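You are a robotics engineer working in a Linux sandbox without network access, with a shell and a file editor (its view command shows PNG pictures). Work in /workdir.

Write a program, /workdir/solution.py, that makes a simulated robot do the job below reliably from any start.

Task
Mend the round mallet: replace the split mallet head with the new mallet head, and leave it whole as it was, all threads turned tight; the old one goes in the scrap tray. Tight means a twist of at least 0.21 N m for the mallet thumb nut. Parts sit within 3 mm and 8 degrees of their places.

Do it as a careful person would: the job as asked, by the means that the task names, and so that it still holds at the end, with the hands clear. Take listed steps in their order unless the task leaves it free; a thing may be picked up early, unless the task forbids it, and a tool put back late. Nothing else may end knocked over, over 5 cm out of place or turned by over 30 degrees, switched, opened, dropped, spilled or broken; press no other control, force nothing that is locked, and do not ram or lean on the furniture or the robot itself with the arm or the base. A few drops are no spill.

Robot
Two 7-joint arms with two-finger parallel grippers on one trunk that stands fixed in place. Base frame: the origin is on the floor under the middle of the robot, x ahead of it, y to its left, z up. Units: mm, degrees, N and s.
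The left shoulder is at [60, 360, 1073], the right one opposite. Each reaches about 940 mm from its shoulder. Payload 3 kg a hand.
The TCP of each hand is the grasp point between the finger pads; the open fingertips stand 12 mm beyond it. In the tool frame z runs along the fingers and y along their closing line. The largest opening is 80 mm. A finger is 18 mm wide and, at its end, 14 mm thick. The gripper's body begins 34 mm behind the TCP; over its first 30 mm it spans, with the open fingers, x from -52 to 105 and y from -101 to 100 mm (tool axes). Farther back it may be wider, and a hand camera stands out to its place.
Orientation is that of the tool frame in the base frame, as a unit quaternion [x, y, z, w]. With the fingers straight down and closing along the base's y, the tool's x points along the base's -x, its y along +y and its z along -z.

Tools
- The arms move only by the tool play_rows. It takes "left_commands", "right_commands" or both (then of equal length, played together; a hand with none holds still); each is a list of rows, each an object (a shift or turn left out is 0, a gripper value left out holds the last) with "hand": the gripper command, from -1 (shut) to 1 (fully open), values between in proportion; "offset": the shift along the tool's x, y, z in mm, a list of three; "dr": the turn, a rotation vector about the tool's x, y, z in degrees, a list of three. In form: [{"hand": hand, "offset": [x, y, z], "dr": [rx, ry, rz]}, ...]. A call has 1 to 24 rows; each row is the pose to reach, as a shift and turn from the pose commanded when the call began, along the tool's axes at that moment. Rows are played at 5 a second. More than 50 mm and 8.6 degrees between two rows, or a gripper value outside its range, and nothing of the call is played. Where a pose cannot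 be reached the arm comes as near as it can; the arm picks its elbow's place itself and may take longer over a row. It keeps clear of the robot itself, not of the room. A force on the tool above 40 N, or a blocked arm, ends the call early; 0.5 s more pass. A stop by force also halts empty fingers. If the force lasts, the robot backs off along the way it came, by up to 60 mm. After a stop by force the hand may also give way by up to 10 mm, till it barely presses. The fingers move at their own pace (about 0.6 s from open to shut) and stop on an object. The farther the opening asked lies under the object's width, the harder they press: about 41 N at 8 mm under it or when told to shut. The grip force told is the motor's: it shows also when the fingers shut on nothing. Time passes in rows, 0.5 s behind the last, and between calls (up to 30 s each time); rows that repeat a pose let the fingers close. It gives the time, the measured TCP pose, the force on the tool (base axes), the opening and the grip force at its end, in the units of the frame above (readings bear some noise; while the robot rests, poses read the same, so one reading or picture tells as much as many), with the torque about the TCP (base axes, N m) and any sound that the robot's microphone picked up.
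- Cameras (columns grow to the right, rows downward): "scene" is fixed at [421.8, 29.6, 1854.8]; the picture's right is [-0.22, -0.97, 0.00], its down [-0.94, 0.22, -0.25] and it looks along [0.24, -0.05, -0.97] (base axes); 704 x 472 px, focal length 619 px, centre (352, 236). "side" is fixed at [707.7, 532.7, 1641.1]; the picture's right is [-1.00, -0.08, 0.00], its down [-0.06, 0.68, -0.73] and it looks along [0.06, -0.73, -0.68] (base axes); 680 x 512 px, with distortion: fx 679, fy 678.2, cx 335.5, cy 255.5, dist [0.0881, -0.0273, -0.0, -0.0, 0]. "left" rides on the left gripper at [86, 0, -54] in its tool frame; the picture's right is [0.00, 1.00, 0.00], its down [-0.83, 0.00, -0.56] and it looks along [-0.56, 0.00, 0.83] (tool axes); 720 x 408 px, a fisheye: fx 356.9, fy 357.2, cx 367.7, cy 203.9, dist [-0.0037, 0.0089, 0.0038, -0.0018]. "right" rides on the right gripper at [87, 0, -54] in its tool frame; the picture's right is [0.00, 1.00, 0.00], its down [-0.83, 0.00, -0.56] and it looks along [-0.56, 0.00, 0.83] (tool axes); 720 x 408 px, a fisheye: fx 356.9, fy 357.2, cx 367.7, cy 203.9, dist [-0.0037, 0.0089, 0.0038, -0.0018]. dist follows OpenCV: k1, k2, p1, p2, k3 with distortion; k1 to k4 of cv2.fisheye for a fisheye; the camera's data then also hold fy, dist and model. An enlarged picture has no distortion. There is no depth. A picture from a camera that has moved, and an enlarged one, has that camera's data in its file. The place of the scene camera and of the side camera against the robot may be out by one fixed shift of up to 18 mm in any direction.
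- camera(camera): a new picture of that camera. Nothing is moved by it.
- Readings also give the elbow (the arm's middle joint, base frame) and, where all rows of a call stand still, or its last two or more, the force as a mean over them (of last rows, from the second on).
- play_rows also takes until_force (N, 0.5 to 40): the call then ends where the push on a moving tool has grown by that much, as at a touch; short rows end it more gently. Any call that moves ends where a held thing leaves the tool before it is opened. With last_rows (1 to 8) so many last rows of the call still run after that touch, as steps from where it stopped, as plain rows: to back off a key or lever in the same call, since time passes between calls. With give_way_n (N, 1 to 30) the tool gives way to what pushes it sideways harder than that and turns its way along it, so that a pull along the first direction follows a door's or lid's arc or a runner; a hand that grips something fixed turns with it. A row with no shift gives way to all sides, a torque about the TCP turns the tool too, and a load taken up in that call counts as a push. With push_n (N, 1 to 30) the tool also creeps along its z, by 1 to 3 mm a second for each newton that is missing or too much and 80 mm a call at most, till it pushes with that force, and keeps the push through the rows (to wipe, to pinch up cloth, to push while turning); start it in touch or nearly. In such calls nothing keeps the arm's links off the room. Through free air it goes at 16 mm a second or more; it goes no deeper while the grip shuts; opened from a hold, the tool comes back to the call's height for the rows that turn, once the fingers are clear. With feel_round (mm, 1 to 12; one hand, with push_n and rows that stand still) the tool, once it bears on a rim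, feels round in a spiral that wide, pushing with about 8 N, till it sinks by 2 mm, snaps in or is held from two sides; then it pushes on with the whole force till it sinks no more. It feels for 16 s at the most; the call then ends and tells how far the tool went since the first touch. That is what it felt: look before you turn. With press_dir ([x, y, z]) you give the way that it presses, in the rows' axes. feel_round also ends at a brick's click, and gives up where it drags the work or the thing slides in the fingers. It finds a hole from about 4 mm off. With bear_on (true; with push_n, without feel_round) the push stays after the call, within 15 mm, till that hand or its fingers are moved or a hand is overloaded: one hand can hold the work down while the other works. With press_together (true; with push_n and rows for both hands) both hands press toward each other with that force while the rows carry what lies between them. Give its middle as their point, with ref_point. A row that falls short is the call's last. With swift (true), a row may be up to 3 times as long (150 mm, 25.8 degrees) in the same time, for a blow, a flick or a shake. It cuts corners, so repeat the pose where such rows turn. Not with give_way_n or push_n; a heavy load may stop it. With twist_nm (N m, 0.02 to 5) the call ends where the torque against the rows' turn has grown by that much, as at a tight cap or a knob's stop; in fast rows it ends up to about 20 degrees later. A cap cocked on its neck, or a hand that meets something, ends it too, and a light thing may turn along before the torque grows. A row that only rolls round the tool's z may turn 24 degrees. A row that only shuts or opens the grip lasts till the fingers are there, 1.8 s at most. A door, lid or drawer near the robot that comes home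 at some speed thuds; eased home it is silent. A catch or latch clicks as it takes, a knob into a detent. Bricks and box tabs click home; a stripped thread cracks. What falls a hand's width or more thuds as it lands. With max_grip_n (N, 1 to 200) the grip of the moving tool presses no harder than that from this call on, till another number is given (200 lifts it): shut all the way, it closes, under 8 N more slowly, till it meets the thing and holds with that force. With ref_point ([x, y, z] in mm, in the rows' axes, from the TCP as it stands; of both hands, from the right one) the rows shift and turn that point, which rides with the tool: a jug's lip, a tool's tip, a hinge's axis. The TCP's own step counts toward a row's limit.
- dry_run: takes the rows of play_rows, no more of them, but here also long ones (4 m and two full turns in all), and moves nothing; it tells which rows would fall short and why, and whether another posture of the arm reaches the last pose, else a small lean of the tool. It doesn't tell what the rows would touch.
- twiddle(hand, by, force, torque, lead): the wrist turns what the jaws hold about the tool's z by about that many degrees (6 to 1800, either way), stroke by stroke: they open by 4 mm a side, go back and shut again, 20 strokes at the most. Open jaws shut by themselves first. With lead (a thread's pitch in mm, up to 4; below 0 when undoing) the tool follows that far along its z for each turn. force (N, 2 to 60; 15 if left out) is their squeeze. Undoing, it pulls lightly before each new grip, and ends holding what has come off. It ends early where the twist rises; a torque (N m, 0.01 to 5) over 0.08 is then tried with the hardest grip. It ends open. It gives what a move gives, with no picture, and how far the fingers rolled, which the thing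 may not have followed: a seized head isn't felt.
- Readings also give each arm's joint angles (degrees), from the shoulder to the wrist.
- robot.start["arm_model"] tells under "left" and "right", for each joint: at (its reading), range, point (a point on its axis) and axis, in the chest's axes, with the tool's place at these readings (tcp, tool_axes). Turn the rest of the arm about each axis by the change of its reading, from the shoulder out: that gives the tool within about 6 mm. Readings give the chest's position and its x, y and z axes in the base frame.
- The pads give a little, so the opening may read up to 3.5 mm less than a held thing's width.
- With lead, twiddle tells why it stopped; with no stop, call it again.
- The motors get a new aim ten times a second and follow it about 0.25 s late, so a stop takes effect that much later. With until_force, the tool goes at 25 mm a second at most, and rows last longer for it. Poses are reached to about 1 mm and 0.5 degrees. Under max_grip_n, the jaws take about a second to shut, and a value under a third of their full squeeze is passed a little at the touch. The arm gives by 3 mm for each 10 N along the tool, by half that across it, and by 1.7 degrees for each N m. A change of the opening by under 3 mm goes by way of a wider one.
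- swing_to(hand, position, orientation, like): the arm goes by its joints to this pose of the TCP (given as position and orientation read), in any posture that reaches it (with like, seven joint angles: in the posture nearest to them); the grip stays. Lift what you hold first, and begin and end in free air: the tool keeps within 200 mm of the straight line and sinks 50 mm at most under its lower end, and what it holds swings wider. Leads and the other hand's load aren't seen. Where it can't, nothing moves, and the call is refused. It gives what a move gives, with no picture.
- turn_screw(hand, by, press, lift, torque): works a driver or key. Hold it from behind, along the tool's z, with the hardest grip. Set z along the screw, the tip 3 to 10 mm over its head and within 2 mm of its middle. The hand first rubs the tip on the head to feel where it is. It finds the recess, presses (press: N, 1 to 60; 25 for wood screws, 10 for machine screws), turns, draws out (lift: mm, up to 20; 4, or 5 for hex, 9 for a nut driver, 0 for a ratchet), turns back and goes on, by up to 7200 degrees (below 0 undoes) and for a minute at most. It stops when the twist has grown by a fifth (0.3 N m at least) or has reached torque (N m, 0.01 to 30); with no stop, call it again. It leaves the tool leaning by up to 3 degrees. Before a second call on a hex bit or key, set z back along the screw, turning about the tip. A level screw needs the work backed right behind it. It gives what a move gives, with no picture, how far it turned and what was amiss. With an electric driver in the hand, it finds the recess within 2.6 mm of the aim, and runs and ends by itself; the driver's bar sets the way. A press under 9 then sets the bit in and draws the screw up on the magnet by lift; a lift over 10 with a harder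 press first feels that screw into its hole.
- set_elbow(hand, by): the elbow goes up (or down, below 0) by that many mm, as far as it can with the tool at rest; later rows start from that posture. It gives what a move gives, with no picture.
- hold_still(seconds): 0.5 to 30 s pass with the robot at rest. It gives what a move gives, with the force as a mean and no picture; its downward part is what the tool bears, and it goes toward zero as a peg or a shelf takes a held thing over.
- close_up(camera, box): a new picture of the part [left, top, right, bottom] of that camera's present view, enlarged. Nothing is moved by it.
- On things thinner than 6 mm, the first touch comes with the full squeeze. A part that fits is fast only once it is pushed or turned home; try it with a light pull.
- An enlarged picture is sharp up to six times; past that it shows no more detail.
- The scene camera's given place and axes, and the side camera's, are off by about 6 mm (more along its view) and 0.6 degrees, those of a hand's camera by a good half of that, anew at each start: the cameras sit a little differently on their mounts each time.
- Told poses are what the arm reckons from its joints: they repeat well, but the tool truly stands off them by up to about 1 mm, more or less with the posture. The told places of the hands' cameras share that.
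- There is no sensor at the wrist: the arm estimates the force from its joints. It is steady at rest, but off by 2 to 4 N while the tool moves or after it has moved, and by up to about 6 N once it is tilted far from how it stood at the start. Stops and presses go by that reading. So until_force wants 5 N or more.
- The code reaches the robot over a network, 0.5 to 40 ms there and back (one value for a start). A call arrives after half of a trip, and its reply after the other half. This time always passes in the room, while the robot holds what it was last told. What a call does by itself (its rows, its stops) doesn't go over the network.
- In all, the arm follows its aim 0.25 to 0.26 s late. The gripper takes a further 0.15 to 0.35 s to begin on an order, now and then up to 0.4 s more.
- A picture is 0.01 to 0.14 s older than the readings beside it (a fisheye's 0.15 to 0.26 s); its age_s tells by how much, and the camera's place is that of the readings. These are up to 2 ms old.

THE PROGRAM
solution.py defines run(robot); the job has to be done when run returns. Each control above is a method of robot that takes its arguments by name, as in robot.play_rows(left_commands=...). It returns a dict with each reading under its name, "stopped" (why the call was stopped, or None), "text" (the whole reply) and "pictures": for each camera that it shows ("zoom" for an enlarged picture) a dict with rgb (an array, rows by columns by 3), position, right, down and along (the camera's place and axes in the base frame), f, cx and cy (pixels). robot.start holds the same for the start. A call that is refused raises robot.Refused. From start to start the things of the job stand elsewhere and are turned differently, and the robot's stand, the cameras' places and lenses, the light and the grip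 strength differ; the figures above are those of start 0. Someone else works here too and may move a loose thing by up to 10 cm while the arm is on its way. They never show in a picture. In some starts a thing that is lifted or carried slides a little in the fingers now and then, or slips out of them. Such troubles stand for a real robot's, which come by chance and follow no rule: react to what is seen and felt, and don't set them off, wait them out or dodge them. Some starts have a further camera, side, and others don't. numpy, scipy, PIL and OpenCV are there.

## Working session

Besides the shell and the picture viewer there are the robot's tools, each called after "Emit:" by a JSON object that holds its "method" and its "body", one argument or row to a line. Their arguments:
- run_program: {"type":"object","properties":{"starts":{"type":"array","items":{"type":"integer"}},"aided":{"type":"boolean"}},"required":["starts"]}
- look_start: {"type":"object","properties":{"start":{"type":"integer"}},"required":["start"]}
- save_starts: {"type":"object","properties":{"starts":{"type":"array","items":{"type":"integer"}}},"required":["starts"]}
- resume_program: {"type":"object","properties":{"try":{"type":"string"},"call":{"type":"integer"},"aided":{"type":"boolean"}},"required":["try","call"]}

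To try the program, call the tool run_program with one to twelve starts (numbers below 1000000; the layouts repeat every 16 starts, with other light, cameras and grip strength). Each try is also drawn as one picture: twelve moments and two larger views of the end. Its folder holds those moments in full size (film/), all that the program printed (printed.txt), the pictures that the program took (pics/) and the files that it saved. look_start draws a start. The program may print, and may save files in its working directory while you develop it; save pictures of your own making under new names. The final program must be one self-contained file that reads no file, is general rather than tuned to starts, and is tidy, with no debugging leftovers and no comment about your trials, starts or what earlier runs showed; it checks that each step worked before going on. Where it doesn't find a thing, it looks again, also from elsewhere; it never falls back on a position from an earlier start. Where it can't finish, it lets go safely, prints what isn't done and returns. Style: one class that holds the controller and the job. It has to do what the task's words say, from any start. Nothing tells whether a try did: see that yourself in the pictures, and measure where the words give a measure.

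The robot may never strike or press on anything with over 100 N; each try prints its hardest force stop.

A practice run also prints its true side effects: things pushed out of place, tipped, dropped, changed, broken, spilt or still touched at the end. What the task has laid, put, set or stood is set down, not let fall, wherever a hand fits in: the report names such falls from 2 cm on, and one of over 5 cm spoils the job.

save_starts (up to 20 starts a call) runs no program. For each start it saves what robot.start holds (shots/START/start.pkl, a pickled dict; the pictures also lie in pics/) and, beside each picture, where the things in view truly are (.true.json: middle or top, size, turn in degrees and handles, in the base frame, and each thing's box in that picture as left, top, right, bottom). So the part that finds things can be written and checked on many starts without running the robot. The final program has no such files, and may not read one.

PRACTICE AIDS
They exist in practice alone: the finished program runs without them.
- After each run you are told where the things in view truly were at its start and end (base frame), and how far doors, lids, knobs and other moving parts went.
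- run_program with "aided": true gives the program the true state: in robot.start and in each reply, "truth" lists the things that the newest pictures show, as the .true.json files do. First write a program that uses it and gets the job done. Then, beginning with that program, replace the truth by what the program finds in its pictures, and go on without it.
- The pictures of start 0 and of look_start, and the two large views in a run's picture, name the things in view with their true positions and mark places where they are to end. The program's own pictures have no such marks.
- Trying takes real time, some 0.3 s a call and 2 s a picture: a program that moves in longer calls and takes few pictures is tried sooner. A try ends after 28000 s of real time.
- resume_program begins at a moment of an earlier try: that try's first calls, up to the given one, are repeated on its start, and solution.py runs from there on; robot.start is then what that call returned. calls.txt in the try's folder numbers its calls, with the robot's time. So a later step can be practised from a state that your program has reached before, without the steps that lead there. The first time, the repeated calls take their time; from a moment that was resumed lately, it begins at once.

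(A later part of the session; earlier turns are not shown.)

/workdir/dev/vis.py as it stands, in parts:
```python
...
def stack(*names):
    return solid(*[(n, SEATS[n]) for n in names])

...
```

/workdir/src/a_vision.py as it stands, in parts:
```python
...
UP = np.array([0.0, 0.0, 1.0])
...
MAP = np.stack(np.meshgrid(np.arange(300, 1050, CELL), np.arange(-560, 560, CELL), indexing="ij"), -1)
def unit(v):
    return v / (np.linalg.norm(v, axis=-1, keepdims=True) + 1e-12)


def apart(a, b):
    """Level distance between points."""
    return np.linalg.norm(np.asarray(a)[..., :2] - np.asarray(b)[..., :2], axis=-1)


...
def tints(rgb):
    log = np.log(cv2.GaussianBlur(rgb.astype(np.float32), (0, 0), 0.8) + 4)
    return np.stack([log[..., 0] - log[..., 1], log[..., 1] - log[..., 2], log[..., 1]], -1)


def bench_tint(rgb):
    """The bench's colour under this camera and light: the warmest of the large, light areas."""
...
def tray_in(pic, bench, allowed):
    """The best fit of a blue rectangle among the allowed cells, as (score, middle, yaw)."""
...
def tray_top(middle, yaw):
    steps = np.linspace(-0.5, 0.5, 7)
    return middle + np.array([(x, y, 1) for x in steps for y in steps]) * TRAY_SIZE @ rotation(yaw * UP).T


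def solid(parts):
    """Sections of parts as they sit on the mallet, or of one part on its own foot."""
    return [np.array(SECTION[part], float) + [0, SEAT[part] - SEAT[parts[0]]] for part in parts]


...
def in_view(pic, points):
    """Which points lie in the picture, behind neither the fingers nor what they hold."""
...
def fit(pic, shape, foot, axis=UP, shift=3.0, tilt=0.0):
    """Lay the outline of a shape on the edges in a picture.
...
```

```bash
cd /workdir && python -c "
import cv2,numpy as np
fs=['runs/011_start24/f013.jpg','runs/011_start24/f018.jpg','runs/011_start23/f049.jpg','runs/011_start26/f020.jpg']
ims=[cv2.resize(cv2.imread(f),(480,480),interpolation=cv2.INTER_AREA) for f in fs]
cv2.imwrite('dev/o.png',np.hstack(ims))"; grep -A1 "pic#18 " runs/011_start24/trace.txt | tail -1; grep -n "split head tray" -A38 runs/011_start17/trace.txt | cut -c1-200 | sed 's/\[(newhea.*(splhea/(splhea/' | tail -26; tail -1 runs/011_start17/trace.txt
```

```text
 138.3    fit#18 1 [592.4  47.3 845. ] d [-1.  -2.  -4.8] e0.34
186- 249.4     pic#32 call 135 right zoom (splhea,[665,-80],1002),(malhan,[665,-80],858)]
187- 249.4     fit#32 1 [664.9 -80.1 965.4] d [-1.  -0.9  0.3] e0.30
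188- 249.4     fit#32 1 [ 666.4  -77.5 1001. ] d [0.5 1.6 0.9] e0.19
189- 249.4    < lift_off True
190- 251.3   > set_down tray
191- 251.3    > carry tray
192- 254.2     > look_round
193- 254.2      pic#33 call 138 right wide 
194- 254.2     < look_round False
195- 254.2    < carry [891.5 -86.  854. ]
196- 255.9    pic#34 call 140 right zoom (splhea,[890,-86],900),(malhan,[665,-80],858)]
197- 255.9    fit#34 1 [889.8 -86.2 900.7] d [-1.2  0.   2. ] tilt [-0.   0.2] e0.51
198- 257.0    > feel_down [893.4 -85.5 919.1] yaw31/lean29.6
199- 261.1      play r 19 {'until_force': 7} [893.6 -85.3 927.7] F [0.8 0.9 0. ] Tz 0.0 w 43.7 g 32.0 q7 -37.0 ["stopped in row 18 (right hand): the force on the tool changed by as much as was asked; 
200- 261.1    < feel_down 8.55
201- 262.2     play r 1  [893.6 -85.3 927.6] F [ 1.1  0.4 -0.7] Tz 0.02 w 62.6 g 0.1 q7 -37.0 
202- 263.6    pic#35 call 145 right zoom (splhea,[892,-86],854),(malhan,[665,-80],858)]
203- 263.6    fit#35 1 [891.8 -85.6 854.5] d [0.2 0.4 0.5] e0.47
204- 263.6  > transfer new head mallet
205- 263.6   > pick new head mallet
206- 263.6    > plan new head [732.4  90.3 849.1] mallet
207- 263.6    < plan (left,yaw-20/lean15.0)
208- 275.0    > look_round
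209- 275.0     pic#36 call 149 left wide 
210- 275.0    < look_round False
211- 277.1    pic#37 call 151 left zoom (splhea,[892,-86],854),(malhan,[665,-80],858)]
 498.7  END {'scene': array([ 1.8, -1.1,  9.1]), 'right': array([-0.1,  3.8, -6.9]), 'left': array([0.8, 1.6, 2.2]), 'side': array([0., 0., 0.])} [665.4 -79.5 965.1] {'split head': array([892.2, -85.4, 854. ])} (array([867.5, -65. , 850. ]), 90)
```

View /workdir/dev/o.png

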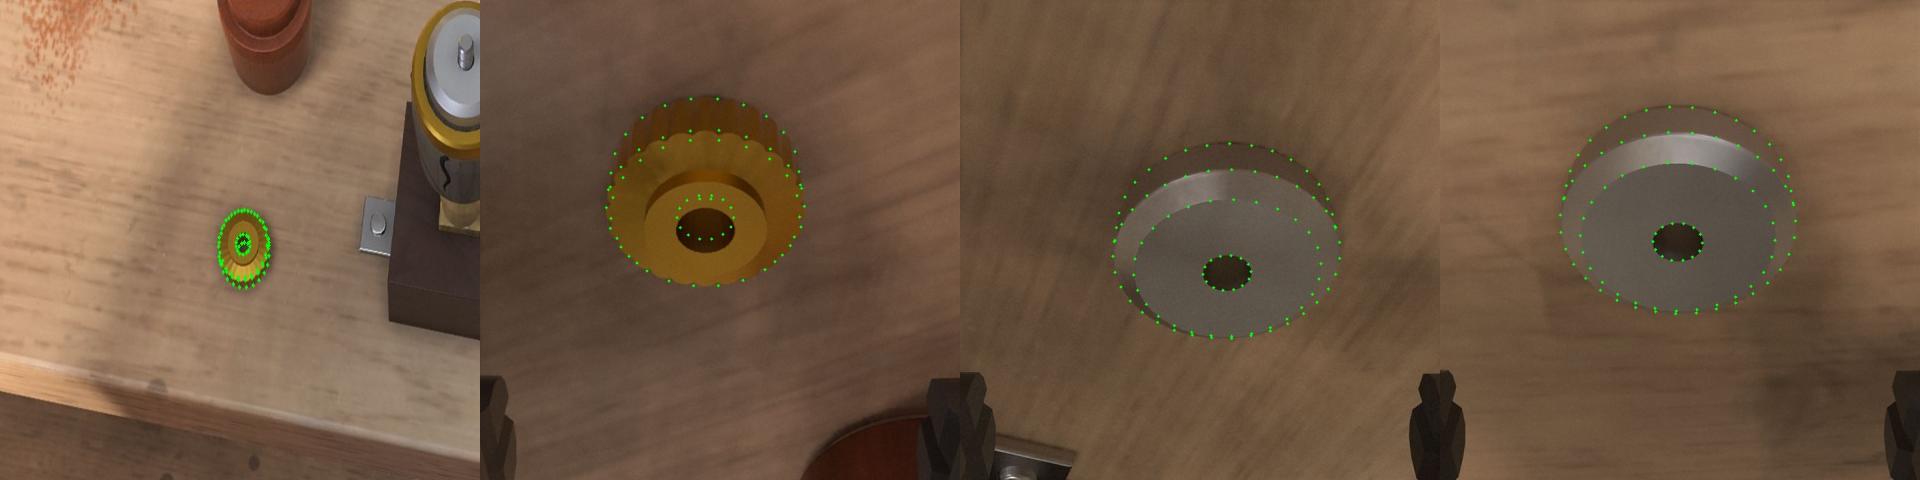

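```bash
cd /workdir && ls runs/011_start17/pics | tr '\n' ' ' | cut -c1-400; echo; cat > dev/t3.py <<'EOF'
import sys,glob,json,re
exec(open('/workdir/src/a_vision.py').read())
np.set_printoptions(precision=0,suppress=True)
TR={17:(867,-65,91),18:(830,-253,90),21:(693,-73,7),23:(789,105,13),26:(765,72,172),28:(753,-43,28)}
def load(f):
    p=json.load(open(f)); p={k:(np.array(v) if isinstance(v,list) and k!='dist' else v) for k,v in p.items()}
    p['rgb']=cv2.imread(f[:-5]+'.png')[:,:,::-1]; return p
if __name__=='__main__':
  for s,T in TR.items():
    end=open(f'runs/011_start{s}/trace.txt').read().split('\n')[-2]
    off={c:np.array([float(v) for v in re.search(c+r"': array\(\[(.*?)\]",end).group(1).split(',')]) for c in ('left','right','scene')}
    out=[]
    for f in sorted(glob.glob(f'runs/011_start{s}/pics/*.json')):
        cam=f.split('_')[-1][:-5]
        if cam not in off or '/000_' in f: continue
        p=load(f)
        if cam!='scene':
            y=p['right']; z=0.83*p['along']-0.56*p['down']; x=np.cross(y,z); p['position']=p['position']+np.stack([x,y,z],1)@off[cam]
        else: p['position']=p['position']+off[cam]
        p['tints']=tints(p['rgb'])-bench_tint(p['rgb'])
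        sc,m,yaw=tray_in(p,850,apart(MAP,np.array(T[:2]))<130)
        if m is not None and sc>0.5 and in_view(p,tray_top(m,yaw)).all(): out.append('%s%s %.2f %s %d'%(f.split('/')[-1][:3],cam[0],sc,m[:2]-T[:2],(yaw-T[2]+90)%180-90))
    print(s,' | '.join(out))
EOF
python dev/t3.py
```

```text
000_left.json 000_left.png 000_right.json 000_right.png 000_scene.json 000_scene.png 000_side.json 000_side.png 003_scene.json 003_scene.png 004_zoom.json 004_zoom.png 007_right.json 007_right.png 008_zoom.json 008_zoom.png 010_zoom.json 010_zoom.png 014_zoom.json 014_zoom.png 022_scene.json 022_scene.png 023_scene.json 023_scene.png 024_zoom.json 024_zoom.png 026_zoom.json 026_zoom.png 066_zoom.j

17 003s 0.89 [3. 0.] -1 | 007r 0.75 [6. 0.] -1 | 022s 0.89 [3. 0.] -1 | 023s 0.89 [3. 0.] -1 | 071r 0.68 [ 0. -5.] 5 | 092r 0.68 [3. 0.] 5 | 143l 0.61 [ 33. -10.] 89 | 145l 0.59 [ 33. -12.] 89 | 200l 0.53 [0. 8.] -1 | 202l 0.53 [0. 5.] -1 | 222r 0.59 [-10.   5.] 89 | 230s 0.70 [0. 0.] -1 | 236r 0.59 [-12.   2.] 89 | 254r 0.53 [-10.   2.] 89 | 314s 0.69 [0. 0.] -1
18 004s 0.88 [ 5. -2.] 0 | 007r 0.72 [ 8. -4.] 0 | 022s 0.88 [ 5. -2.] 0 | 023s 0.88 [ 5. -2.] 0 | 094r 0.71 [5. 0.] 0 | 188r 0.54 [ 8. -2.] 0 | 269s 0.82 [ 5. -2.] 0
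21 004s 0.91 [-3. -2.] -1 | 006l 0.61 [7. 0.] -1 | 011r 0.73 [12. -2.] -1 | 026s 0.91 [-3. -2.] -1 | 027s 0.91 [-3. -2.] -1 | 076r 0.69 [10. -7.] 89 | 078r 0.70 [  7. -10.] 89 | 111l 0.71 [-0. -4.] -1 | 132l 0.69 [ -0. -12.] -1 | 154r 0.87 [4. 0.] -1 | 158r 0.87 [2. 3.] -1 | 202l 0.57 [-3.  8.] -1 | 206l 0.56 [-3.  6.] -1 | 228l 0.52 [-3.  3.] -1 | 248r 0.57 [ 10. -10.] 89 | 250r 0.57 [ 10. -10.] 89 | 310s 0.88 [-3. -2.] -1
23 004s 0.88 [6. 2.] -1 | 008r 0.75 [11. -2.] 89 | 022s 0.88 [6. 2.] -1 | 023s 0.88 [6. 2.] -1 | 073r 0.73 [ 4. 10.] 89 | 107l 0.71 [ 8. -2.] -1 | 145l 0.66 [ 4. 12.] 89 | 177r 0.62 [ 8. -2.] 89 | 180r 0.61 [ 8. -5.] 89 | 182r 0.63 [11. -2.] 89 | 204l 0.54 [ 4. 15.] 89 | 207l 0.53 [ 4. 15.] 89 | 226l 0.58 [1. 0.] -1 | 236s 0.78 [6. 2.] -1 | 259l 0.52 [ 4. 12.] 89 | 261l 0.52 [ 4. 12.] 89 | 325s 0.78 [6. 2.] -1
26 003s 0.88 [ 5. -4.] 2 | 007l 0.79 [5. 0.] 2 | 022s 0.88 [ 5. -4.] 2 | 023s 0.88 [ 5. -4.] 2 | 071l 0.74 [5. 6.] 86 | 093l 0.73 [ 2. -7.] 2 | 095l 0.74 [ 2. -7.] 2 | 108s 0.88 [ 5. -4.] 2 | 111l 0.73 [ 2. -7.] 2 | 116l 0.74 [  0. -10.] 2 | 119s 0.88 [ 5. -4.] 2 | 122l 0.75 [  2. -10.] 2 | 127l 0.74 [  0. -10.] 2 | 130s 0.88 [ 5. -4.] 2 | 134l 0.75 [  0. -10.] 2 | 139l 0.75 [  0. -10.] 2 | 142s 0.88 [ 5. -4.] 2 | 145l 0.74 [ 2. -7.] 2 | 149l 0.75 [  0. -10.] 2 | 153s 0.88 [ 5. -4.] 2 | 156l 0.76 [  0. -10.] 2 | 165l 0.74 [ 2. -7.] 2 | 222l 0.69 [-2. -2.] -4 | 255r 0.59 [ 2. -2.] 2 | 278l 0.62 [ 2. -4.] 2 | 309l 0.61 [ 5. 10.] -88 | 311l 0.62 [5. 8.] -88 | 369s 0.79 [ 5. -4.] 2
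28 004s 0.90 [4. 3.] 2 | 008r 0.80 [ 2. -2.] 2 | 023s 0.90 [4. 3.] 2 | 024s 0.90 [4. 3.] 2 | 093r 0.73 [2. 3.] 2 | 143l 0.58 [-3.  3.] 2 | 164r 0.78 [ 2. -4.] 2 | 199l 0.56 [-3.  6.] -4 | 219r 0.59 [  7. -10.] 86 | 224r 0.59 [  7. -10.] 86 | 258r 0.53 [-0.  3.] 2 | 260r 0.53 [-0.  3.] 2 | 315s 0.88 [4. 3.] 2
```

```bash
cd /workdir && cat > dev/s1.py <<'EOF'
import sys,re,glob,numpy as np
np.set_printoptions(precision=1,suppress=True)
K={'washer':'crowas','nut':'malnut','hoop':'brahoo','new head':'newhea'}
for d in sorted(glob.glob('runs/%s_start*'%sys.argv[1])):
    L=open(d+'/trace.txt').read().split('\n'); part=None; out=[]
    for i,l in enumerate(L):
        m=re.search(r'> transfer (.*) mallet',l)
        if m: part=m.group(1); out.append('\n   %-8s'%part)
        if part and 'tilt' in l and 'carry' in ''.join(L[max(0,i-60):i]):
            v=lambda s:np.array(re.search(r'\d \[(.*?)\]',s[12:]).group(1).split(),float)
            f=v(l); c=v(L[i+1]) if 'fit#' in L[i+1] else None
            t=re.search(K[part]+r',\[(.*?)\],(\d+)',L[i-1]); T=np.array(t.group(1).split(',')+[t.group(2)],float) if t else None
            nxt=[x for x in L[i+1:i+12] if '> feel_down' in x or 'tilt' in x]
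            res=[x for x in L[i+1:i+14] if '< feel_down' in x]
            r='relook' if not nxt or 'tilt' in nxt[0] else (res[0].split()[-1] if res else '?')
            out.append(' | %s dz%.1f'%(r,f[2]-T[2]) if T is not None else ' | '+r)
    print(d[5:],''.join(out).replace('\n  ',' //'))
EOF
python dev/s1.py 011; awk '/> transfer washer mallet/,/> transfer nut/' runs/011_start28/trace.txt | awk '/> slide_on/,0' | cut -c1-175 | sed 's/\[(newhea[^)]*),/[/; s/,(malnut.*//' | head -24
```

```text
011_start0 
011_start17  // new head | 4.72 dz-0.4 // hoop     | 3.74 dz0.3 // washer   | 3.79 dz-0.9 // nut      | ? dz-0.9
011_start18  // new head | 3.93 dz0.5 // hoop     | 4.34 dz0.3 // washer   | 3.57 dz0.5 // nut      | 3.55 dz0.8
011_start21  // new head | 73.36 dz0.8 | ? dz0.9 // hoop     | 4.48 dz0.5 // washer   | 4.18 dz0.4 // nut      | ? dz-0.4
011_start23  // new head | 5.39 dz0.6 // hoop     | 4.55 dz0.6 // washer   | 4.31 dz-0.4 // nut      | 11.26 dz-0.1 | ? dz-0.3
011_start24 
011_start26  // new head | 3.78 dz0.8 // hoop     | 4.13 dz-0.2 // washer   | 30.05 dz0.1 | 29.79 dz-0.4 | 3.55 dz0.3 // nut      | 3.49 dz-0.1
011_start28  // new head | ? dz-0.1 // hoop     | 4.29 dz0.1 // washer   | 29.84 dz-0.5 | 30.69 dz0.2 | 3.54 dz-0.2 // nut      | 3.03 dz0.0
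 345.4   > slide_on
 345.4    > carry mallet
 348.1    < carry [ 564.   -30.3 1037.9]
 349.1    pic#52 call 202 right zoom [(brahoo,[565,-31],1024),(crowas,[566,-28],1089)
 349.1    fit#52 1 [ 566.7  -29.8 1088.5] d [ 2.2  0.3 -0.7] tilt [0.3 0.1] e0.77
 349.1    fit#52 3 [565.5 -32.6 965.8] d [ 1.4 -2.3  0. ] e0.65
 351.2    > feel_down [ 563.3  -32.6 1048.7] yaw31/lean0.5
 352.8      play r 16 {'until_force': 7} [ 563.2  -32.3 1078.5] F [ 0.1 -0.6 -1. ] Tz 0.01 w 41.2 g 34.9 q7 7.4 ["stopped in row 5 (right hand): the force on the tool changed 
 352.8    < feel_down 29.84
 354.8    pic#53 call 208 right zoom [(brahoo,[565,-31],1024),(crowas,[564,-32],1089,1)
 354.8    fit#53 1 [ 565.4  -32.8 1089.2] d [ 0.2 -0.2  0.2] tilt [-0.2  0.1] e0.77
 354.8    fit#53 3 [565.6 -32.5 965.8] d [0.2 0.1 0. ] e0.64
 356.9    > feel_down [ 562.3  -33.  1048.5] yaw31/lean0.4
 358.5      play r 16 {'until_force': 7} [ 562.7  -32.6 1079.2] F [-1.9 -1.2  0. ] Tz -0.02 w 41.2 g 35.1 q7 7.4 ["stopped in row 5 (right hand): the force on the tool changed
 358.5    < feel_down 30.69
 360.5    pic#54 call 214 right zoom [(brahoo,[565,-31],1024),(crowas,[564,-31],1089,1)
 360.5    fit#54 1 [ 565.5  -32.3 1088.8] d [-0.1  0.2 -0.2] tilt [-0.3  0. ] e0.77
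 360.5    fit#54 3 [565.9 -32.3 965.8] d [0.3 0.2 0. ] e0.65
 362.6    > feel_down [ 564.7  -31.8 1048.7] yaw31/lean0.4
 366.5      play r 16 {'until_force': 7} [ 565.7  -31.6 1052.2] F [-1.2 -0.2  0.7] Tz -0.05 w 41.2 g 35.2 q7 8.2 ["stopped in row 16 (right hand): the force on the tool change
 366.5    < feel_down 3.54
 367.6     play r 1  [ 565.7  -31.6 1052.3] F [-0.6 -0.5  0.6] Tz -0.06 w 60.2 g 0.1 q7 8.2 
 368.9    > see_top washer
 368.9     pic#55 call 220 right zoom [(brahoo,[565,-31],1024),(crowas,[566,-30],1038)
```

```bash
cd /workdir && python -c "
import cv2,numpy as np
fs=['runs/011_start28/f052.jpg','runs/011_start26/f078.jpg']
ims=[cv2.resize(cv2.imread(f),(760,760),interpolation=cv2.INTER_AREA) for f in fs]
cv2.imwrite('dev/o.png',np.hstack(ims))"; grep -A12 "> calibrate" runs/011_start28/trace.txt | grep "fit\|play\|calib" | cut -c1-120 | tail -12; tail -1 runs/011_start28/trace.txt | cut -c1-200
```

```text
  11.1    fit#4 5 [560.7 -31.4 971. ] d [ 10.2   7.4 -22.1] e0.66
  11.1    fit#4 5 [560.7 -31.4 970.9] d [ 3.   1.8 -4.4] e0.66
  11.1    fit#4 5 [560.7 -31.4 970.8] d [-4.3 -3.9 13.2] e0.66
  11.1    fit#4 5 [560.7 -31.4 970.8] d [-11.6  -9.6  30.9] e0.66
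  11.1    fit#4 5 [579.5 -17.1 928.5] d [-0.1 -0.9  6.4] e0.38
  13.3   fit#5 5 [561.  -31.1 970.3] d [ 0.4  0.3 -0.6] e0.63
 159.3    > calibrate
 165.1     fit#20 3 [564.1 -31.2 965.5] d [-1.9  0.1 -0.3] e0.57
 168.6     fit#21 3 [565.5 -27.4 966.3] d [-0.4  4.   0.5] e0.59
 172.8       play l 13 {'until_force': 7} [ 561.2  -34.4 1077.3] F [-0.5 -0.4  1.4] Tz 0.04 w 0.0 g 25.1 q7 -172.1 ["sto
 180.1     fit#22 1 [ 564.5  -29.  1023.8] d [-0.3  0.3 -0.1] e0.70
 180.1     fit#22 3 [564.4 -29.1 965.9] d [-0.4  0.2  0. ] e0.57
 474.1  END {'scene': array([-6. ,  0.4,  8.2]), 'right': array([-3.2, -2.7,  5.1]), 'left': array([0.6, 2. , 0.4]), 'side': array([0., 0., 0.])} [565.3 -32.7 965.8] {'split head': array([746.1, -39. 
```

View /workdir/dev/o.png

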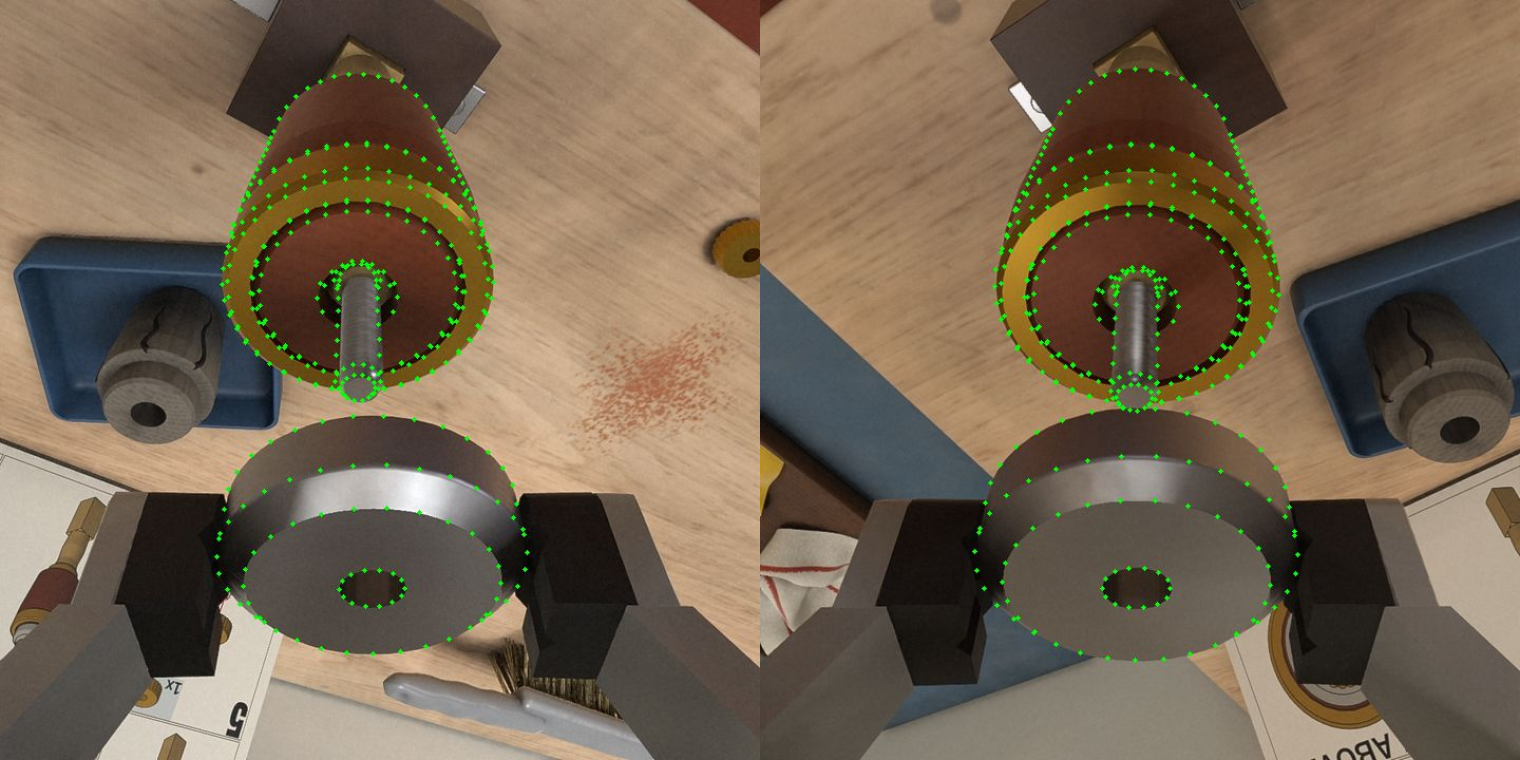

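```bash
cd /workdir && cat > dev/lib.py <<'EOF'
import sys,glob,json,re
exec(open('/workdir/src/a_vision.py').read())
np.set_printoptions(precision=1,suppress=True,linewidth=200)
def offsets(d):
    end=open(d+'/trace.txt').read().split('\n')[-2]
    return {c:np.array([float(v) for v in re.search(c+r"': array\(\[(.*?)\]",end).group(1).split(',')]) for c in ('left','right','scene')}
def load(d,call,cam,zoom=True,off=None,tint=None):
    f='%s/pics/%03d_%s.json'%(d,call,'zoom' if zoom else cam)
    p=json.load(open(f)); p={k:(np.array(v) if isinstance(v,list) and k!='dist' else v) for k,v in p.items()}
    p['rgb']=np.ascontiguousarray(cv2.imread(f[:-5]+'.png')[:,:,::-1]); p['tone']=np.log(p['rgb'].astype(np.float32)+20); p['camera']=cam
    return p
EOF
cat > dev/s2.py <<'EOF'
exec(open('/workdir/dev/lib.py').read())
TIP=[np.array([(0,86),(4.05,86),(4.05,97.4),(3.05,99),(0,99)],float)]
for d in sorted(glob.glob('runs/%s_start*'%sys.argv[1])):
    L=open(d+'/trace.txt').read().split('\n'); part=None; out=[]
    for i,l in enumerate(L):
        m=re.search(r'> transfer (.*) mallet',l)
        if m: part=m.group(1); out.append('\n   %-8s'%part); k=0
        if part in('washer','nut') and 'tilt' in l and 'fit#' in L[i+1]:
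            v=lambda s:np.array(re.search(r'\d \[(.*?)\]',s[12:]).group(1).split(),float)
            c=v(L[i+1]); m=re.search(r'call (\d+) (\w+)',L[i-1]); p=load(d,int(m.group(1)),m.group(2))
            mounted=['handle','new head','hoop']+['washer']*(part=='nut')
            c1,_,e1=fit(p,solid(mounted),c,shift=(6,6,8))
            c2,_,e2=fit(p,TIP,c1,shift=(1,1,0))
            a=unit(np.r_[p['along'][:2],0]); s=np.cross(UP,a)
            res=[x for x in L[i+1:i+14] if '< feel_down' in x]
            out.append(' | %s tip(%.1f,%.1f)e%.2f'%(res[0].split()[-1] if res else '?',(c2-c1)@a,(c2-c1)@s,e2))
    print(d[5:],''.join(o for o in out if 'head' not in o and 'hoop' not in o).replace('\n  ',' //'))
EOF
python dev/s2.py 011
```

```text
011_start0 Traceback (most recent call last):
  File "/workdir/dev/s2.py", line 10, in <module>
    c=v(L[i+1]); m=re.search(r'call (\d+) (\w+)',L[i-1]); p=load(d,int(m.group(1)),m.group(2))
                                                            ~~~~^^^^^^^^^^^^^^^^^^^^^^^^^^^^^^
  File "<string>", line 9, in load
FileNotFoundError: [Errno 2] No such file or directory: 'runs/011_start17/pics/228_zoom.json'
```

```bash
cd /workdir && python - <<'EOF'
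s=open('dev/lib.py').read()
s=s.replace("""    f='%s/pics/%03d_%s.json'%(d,call,'zoom' if zoom else cam)
""","""    f=[f for f in sorted(glob.glob(d+'/pics/*.json')) if '/000_' not in f and 'true' not in f][call-1]
""")
open('dev/lib.py','w').write(s)
EOF
sed -i "s/r'call (\\\\d+) (\\\\w+)'/r'pic#(\\\\d+) call \\\\d+ (\\\\w+)'/" dev/s2.py; ls runs/011_start17/pics/*.json | grep -vc "000_"; grep -c "pic#" runs/011_start17/trace.txt; python dev/s2.py 011
```

```text
61
61
011_start0 
011_start17  // washer   | 3.79 tip(-1.2,-0.2)e0.59 // nut      | ? tip(-0.9,-0.3)e0.47
011_start18  // washer   | 3.57 tip(-0.1,-0.8)e0.60 // nut      | 3.55 tip(0.4,-0.8)e0.46
011_start21  // washer   | 4.18 tip(-0.5,0.2)e0.60 // nut      | ? tip(-0.3,0.8)e0.51
011_start23  // washer   | 4.31 tip(-0.7,-0.3)e0.59 // nut      | 11.26 tip(-0.6,-0.4)e0.47 | ? tip(-0.6,-0.4)e0.44
011_start24 
011_start26  // washer   | 30.05 tip(-0.1,-0.2)e0.56 | 29.79 tip(-0.1,-0.1)e0.58 | 3.55 tip(-0.1,-0.1)e0.57 // nut      | 3.49 tip(0.1,-0.2)e0.54
011_start28  // washer   | 29.84 tip(0.4,0.5)e0.60 | 30.69 tip(0.4,0.5)e0.60 | 3.54 tip(0.3,0.5)e0.60 // nut      | 3.03 tip(0.1,0.5)e0.54
```

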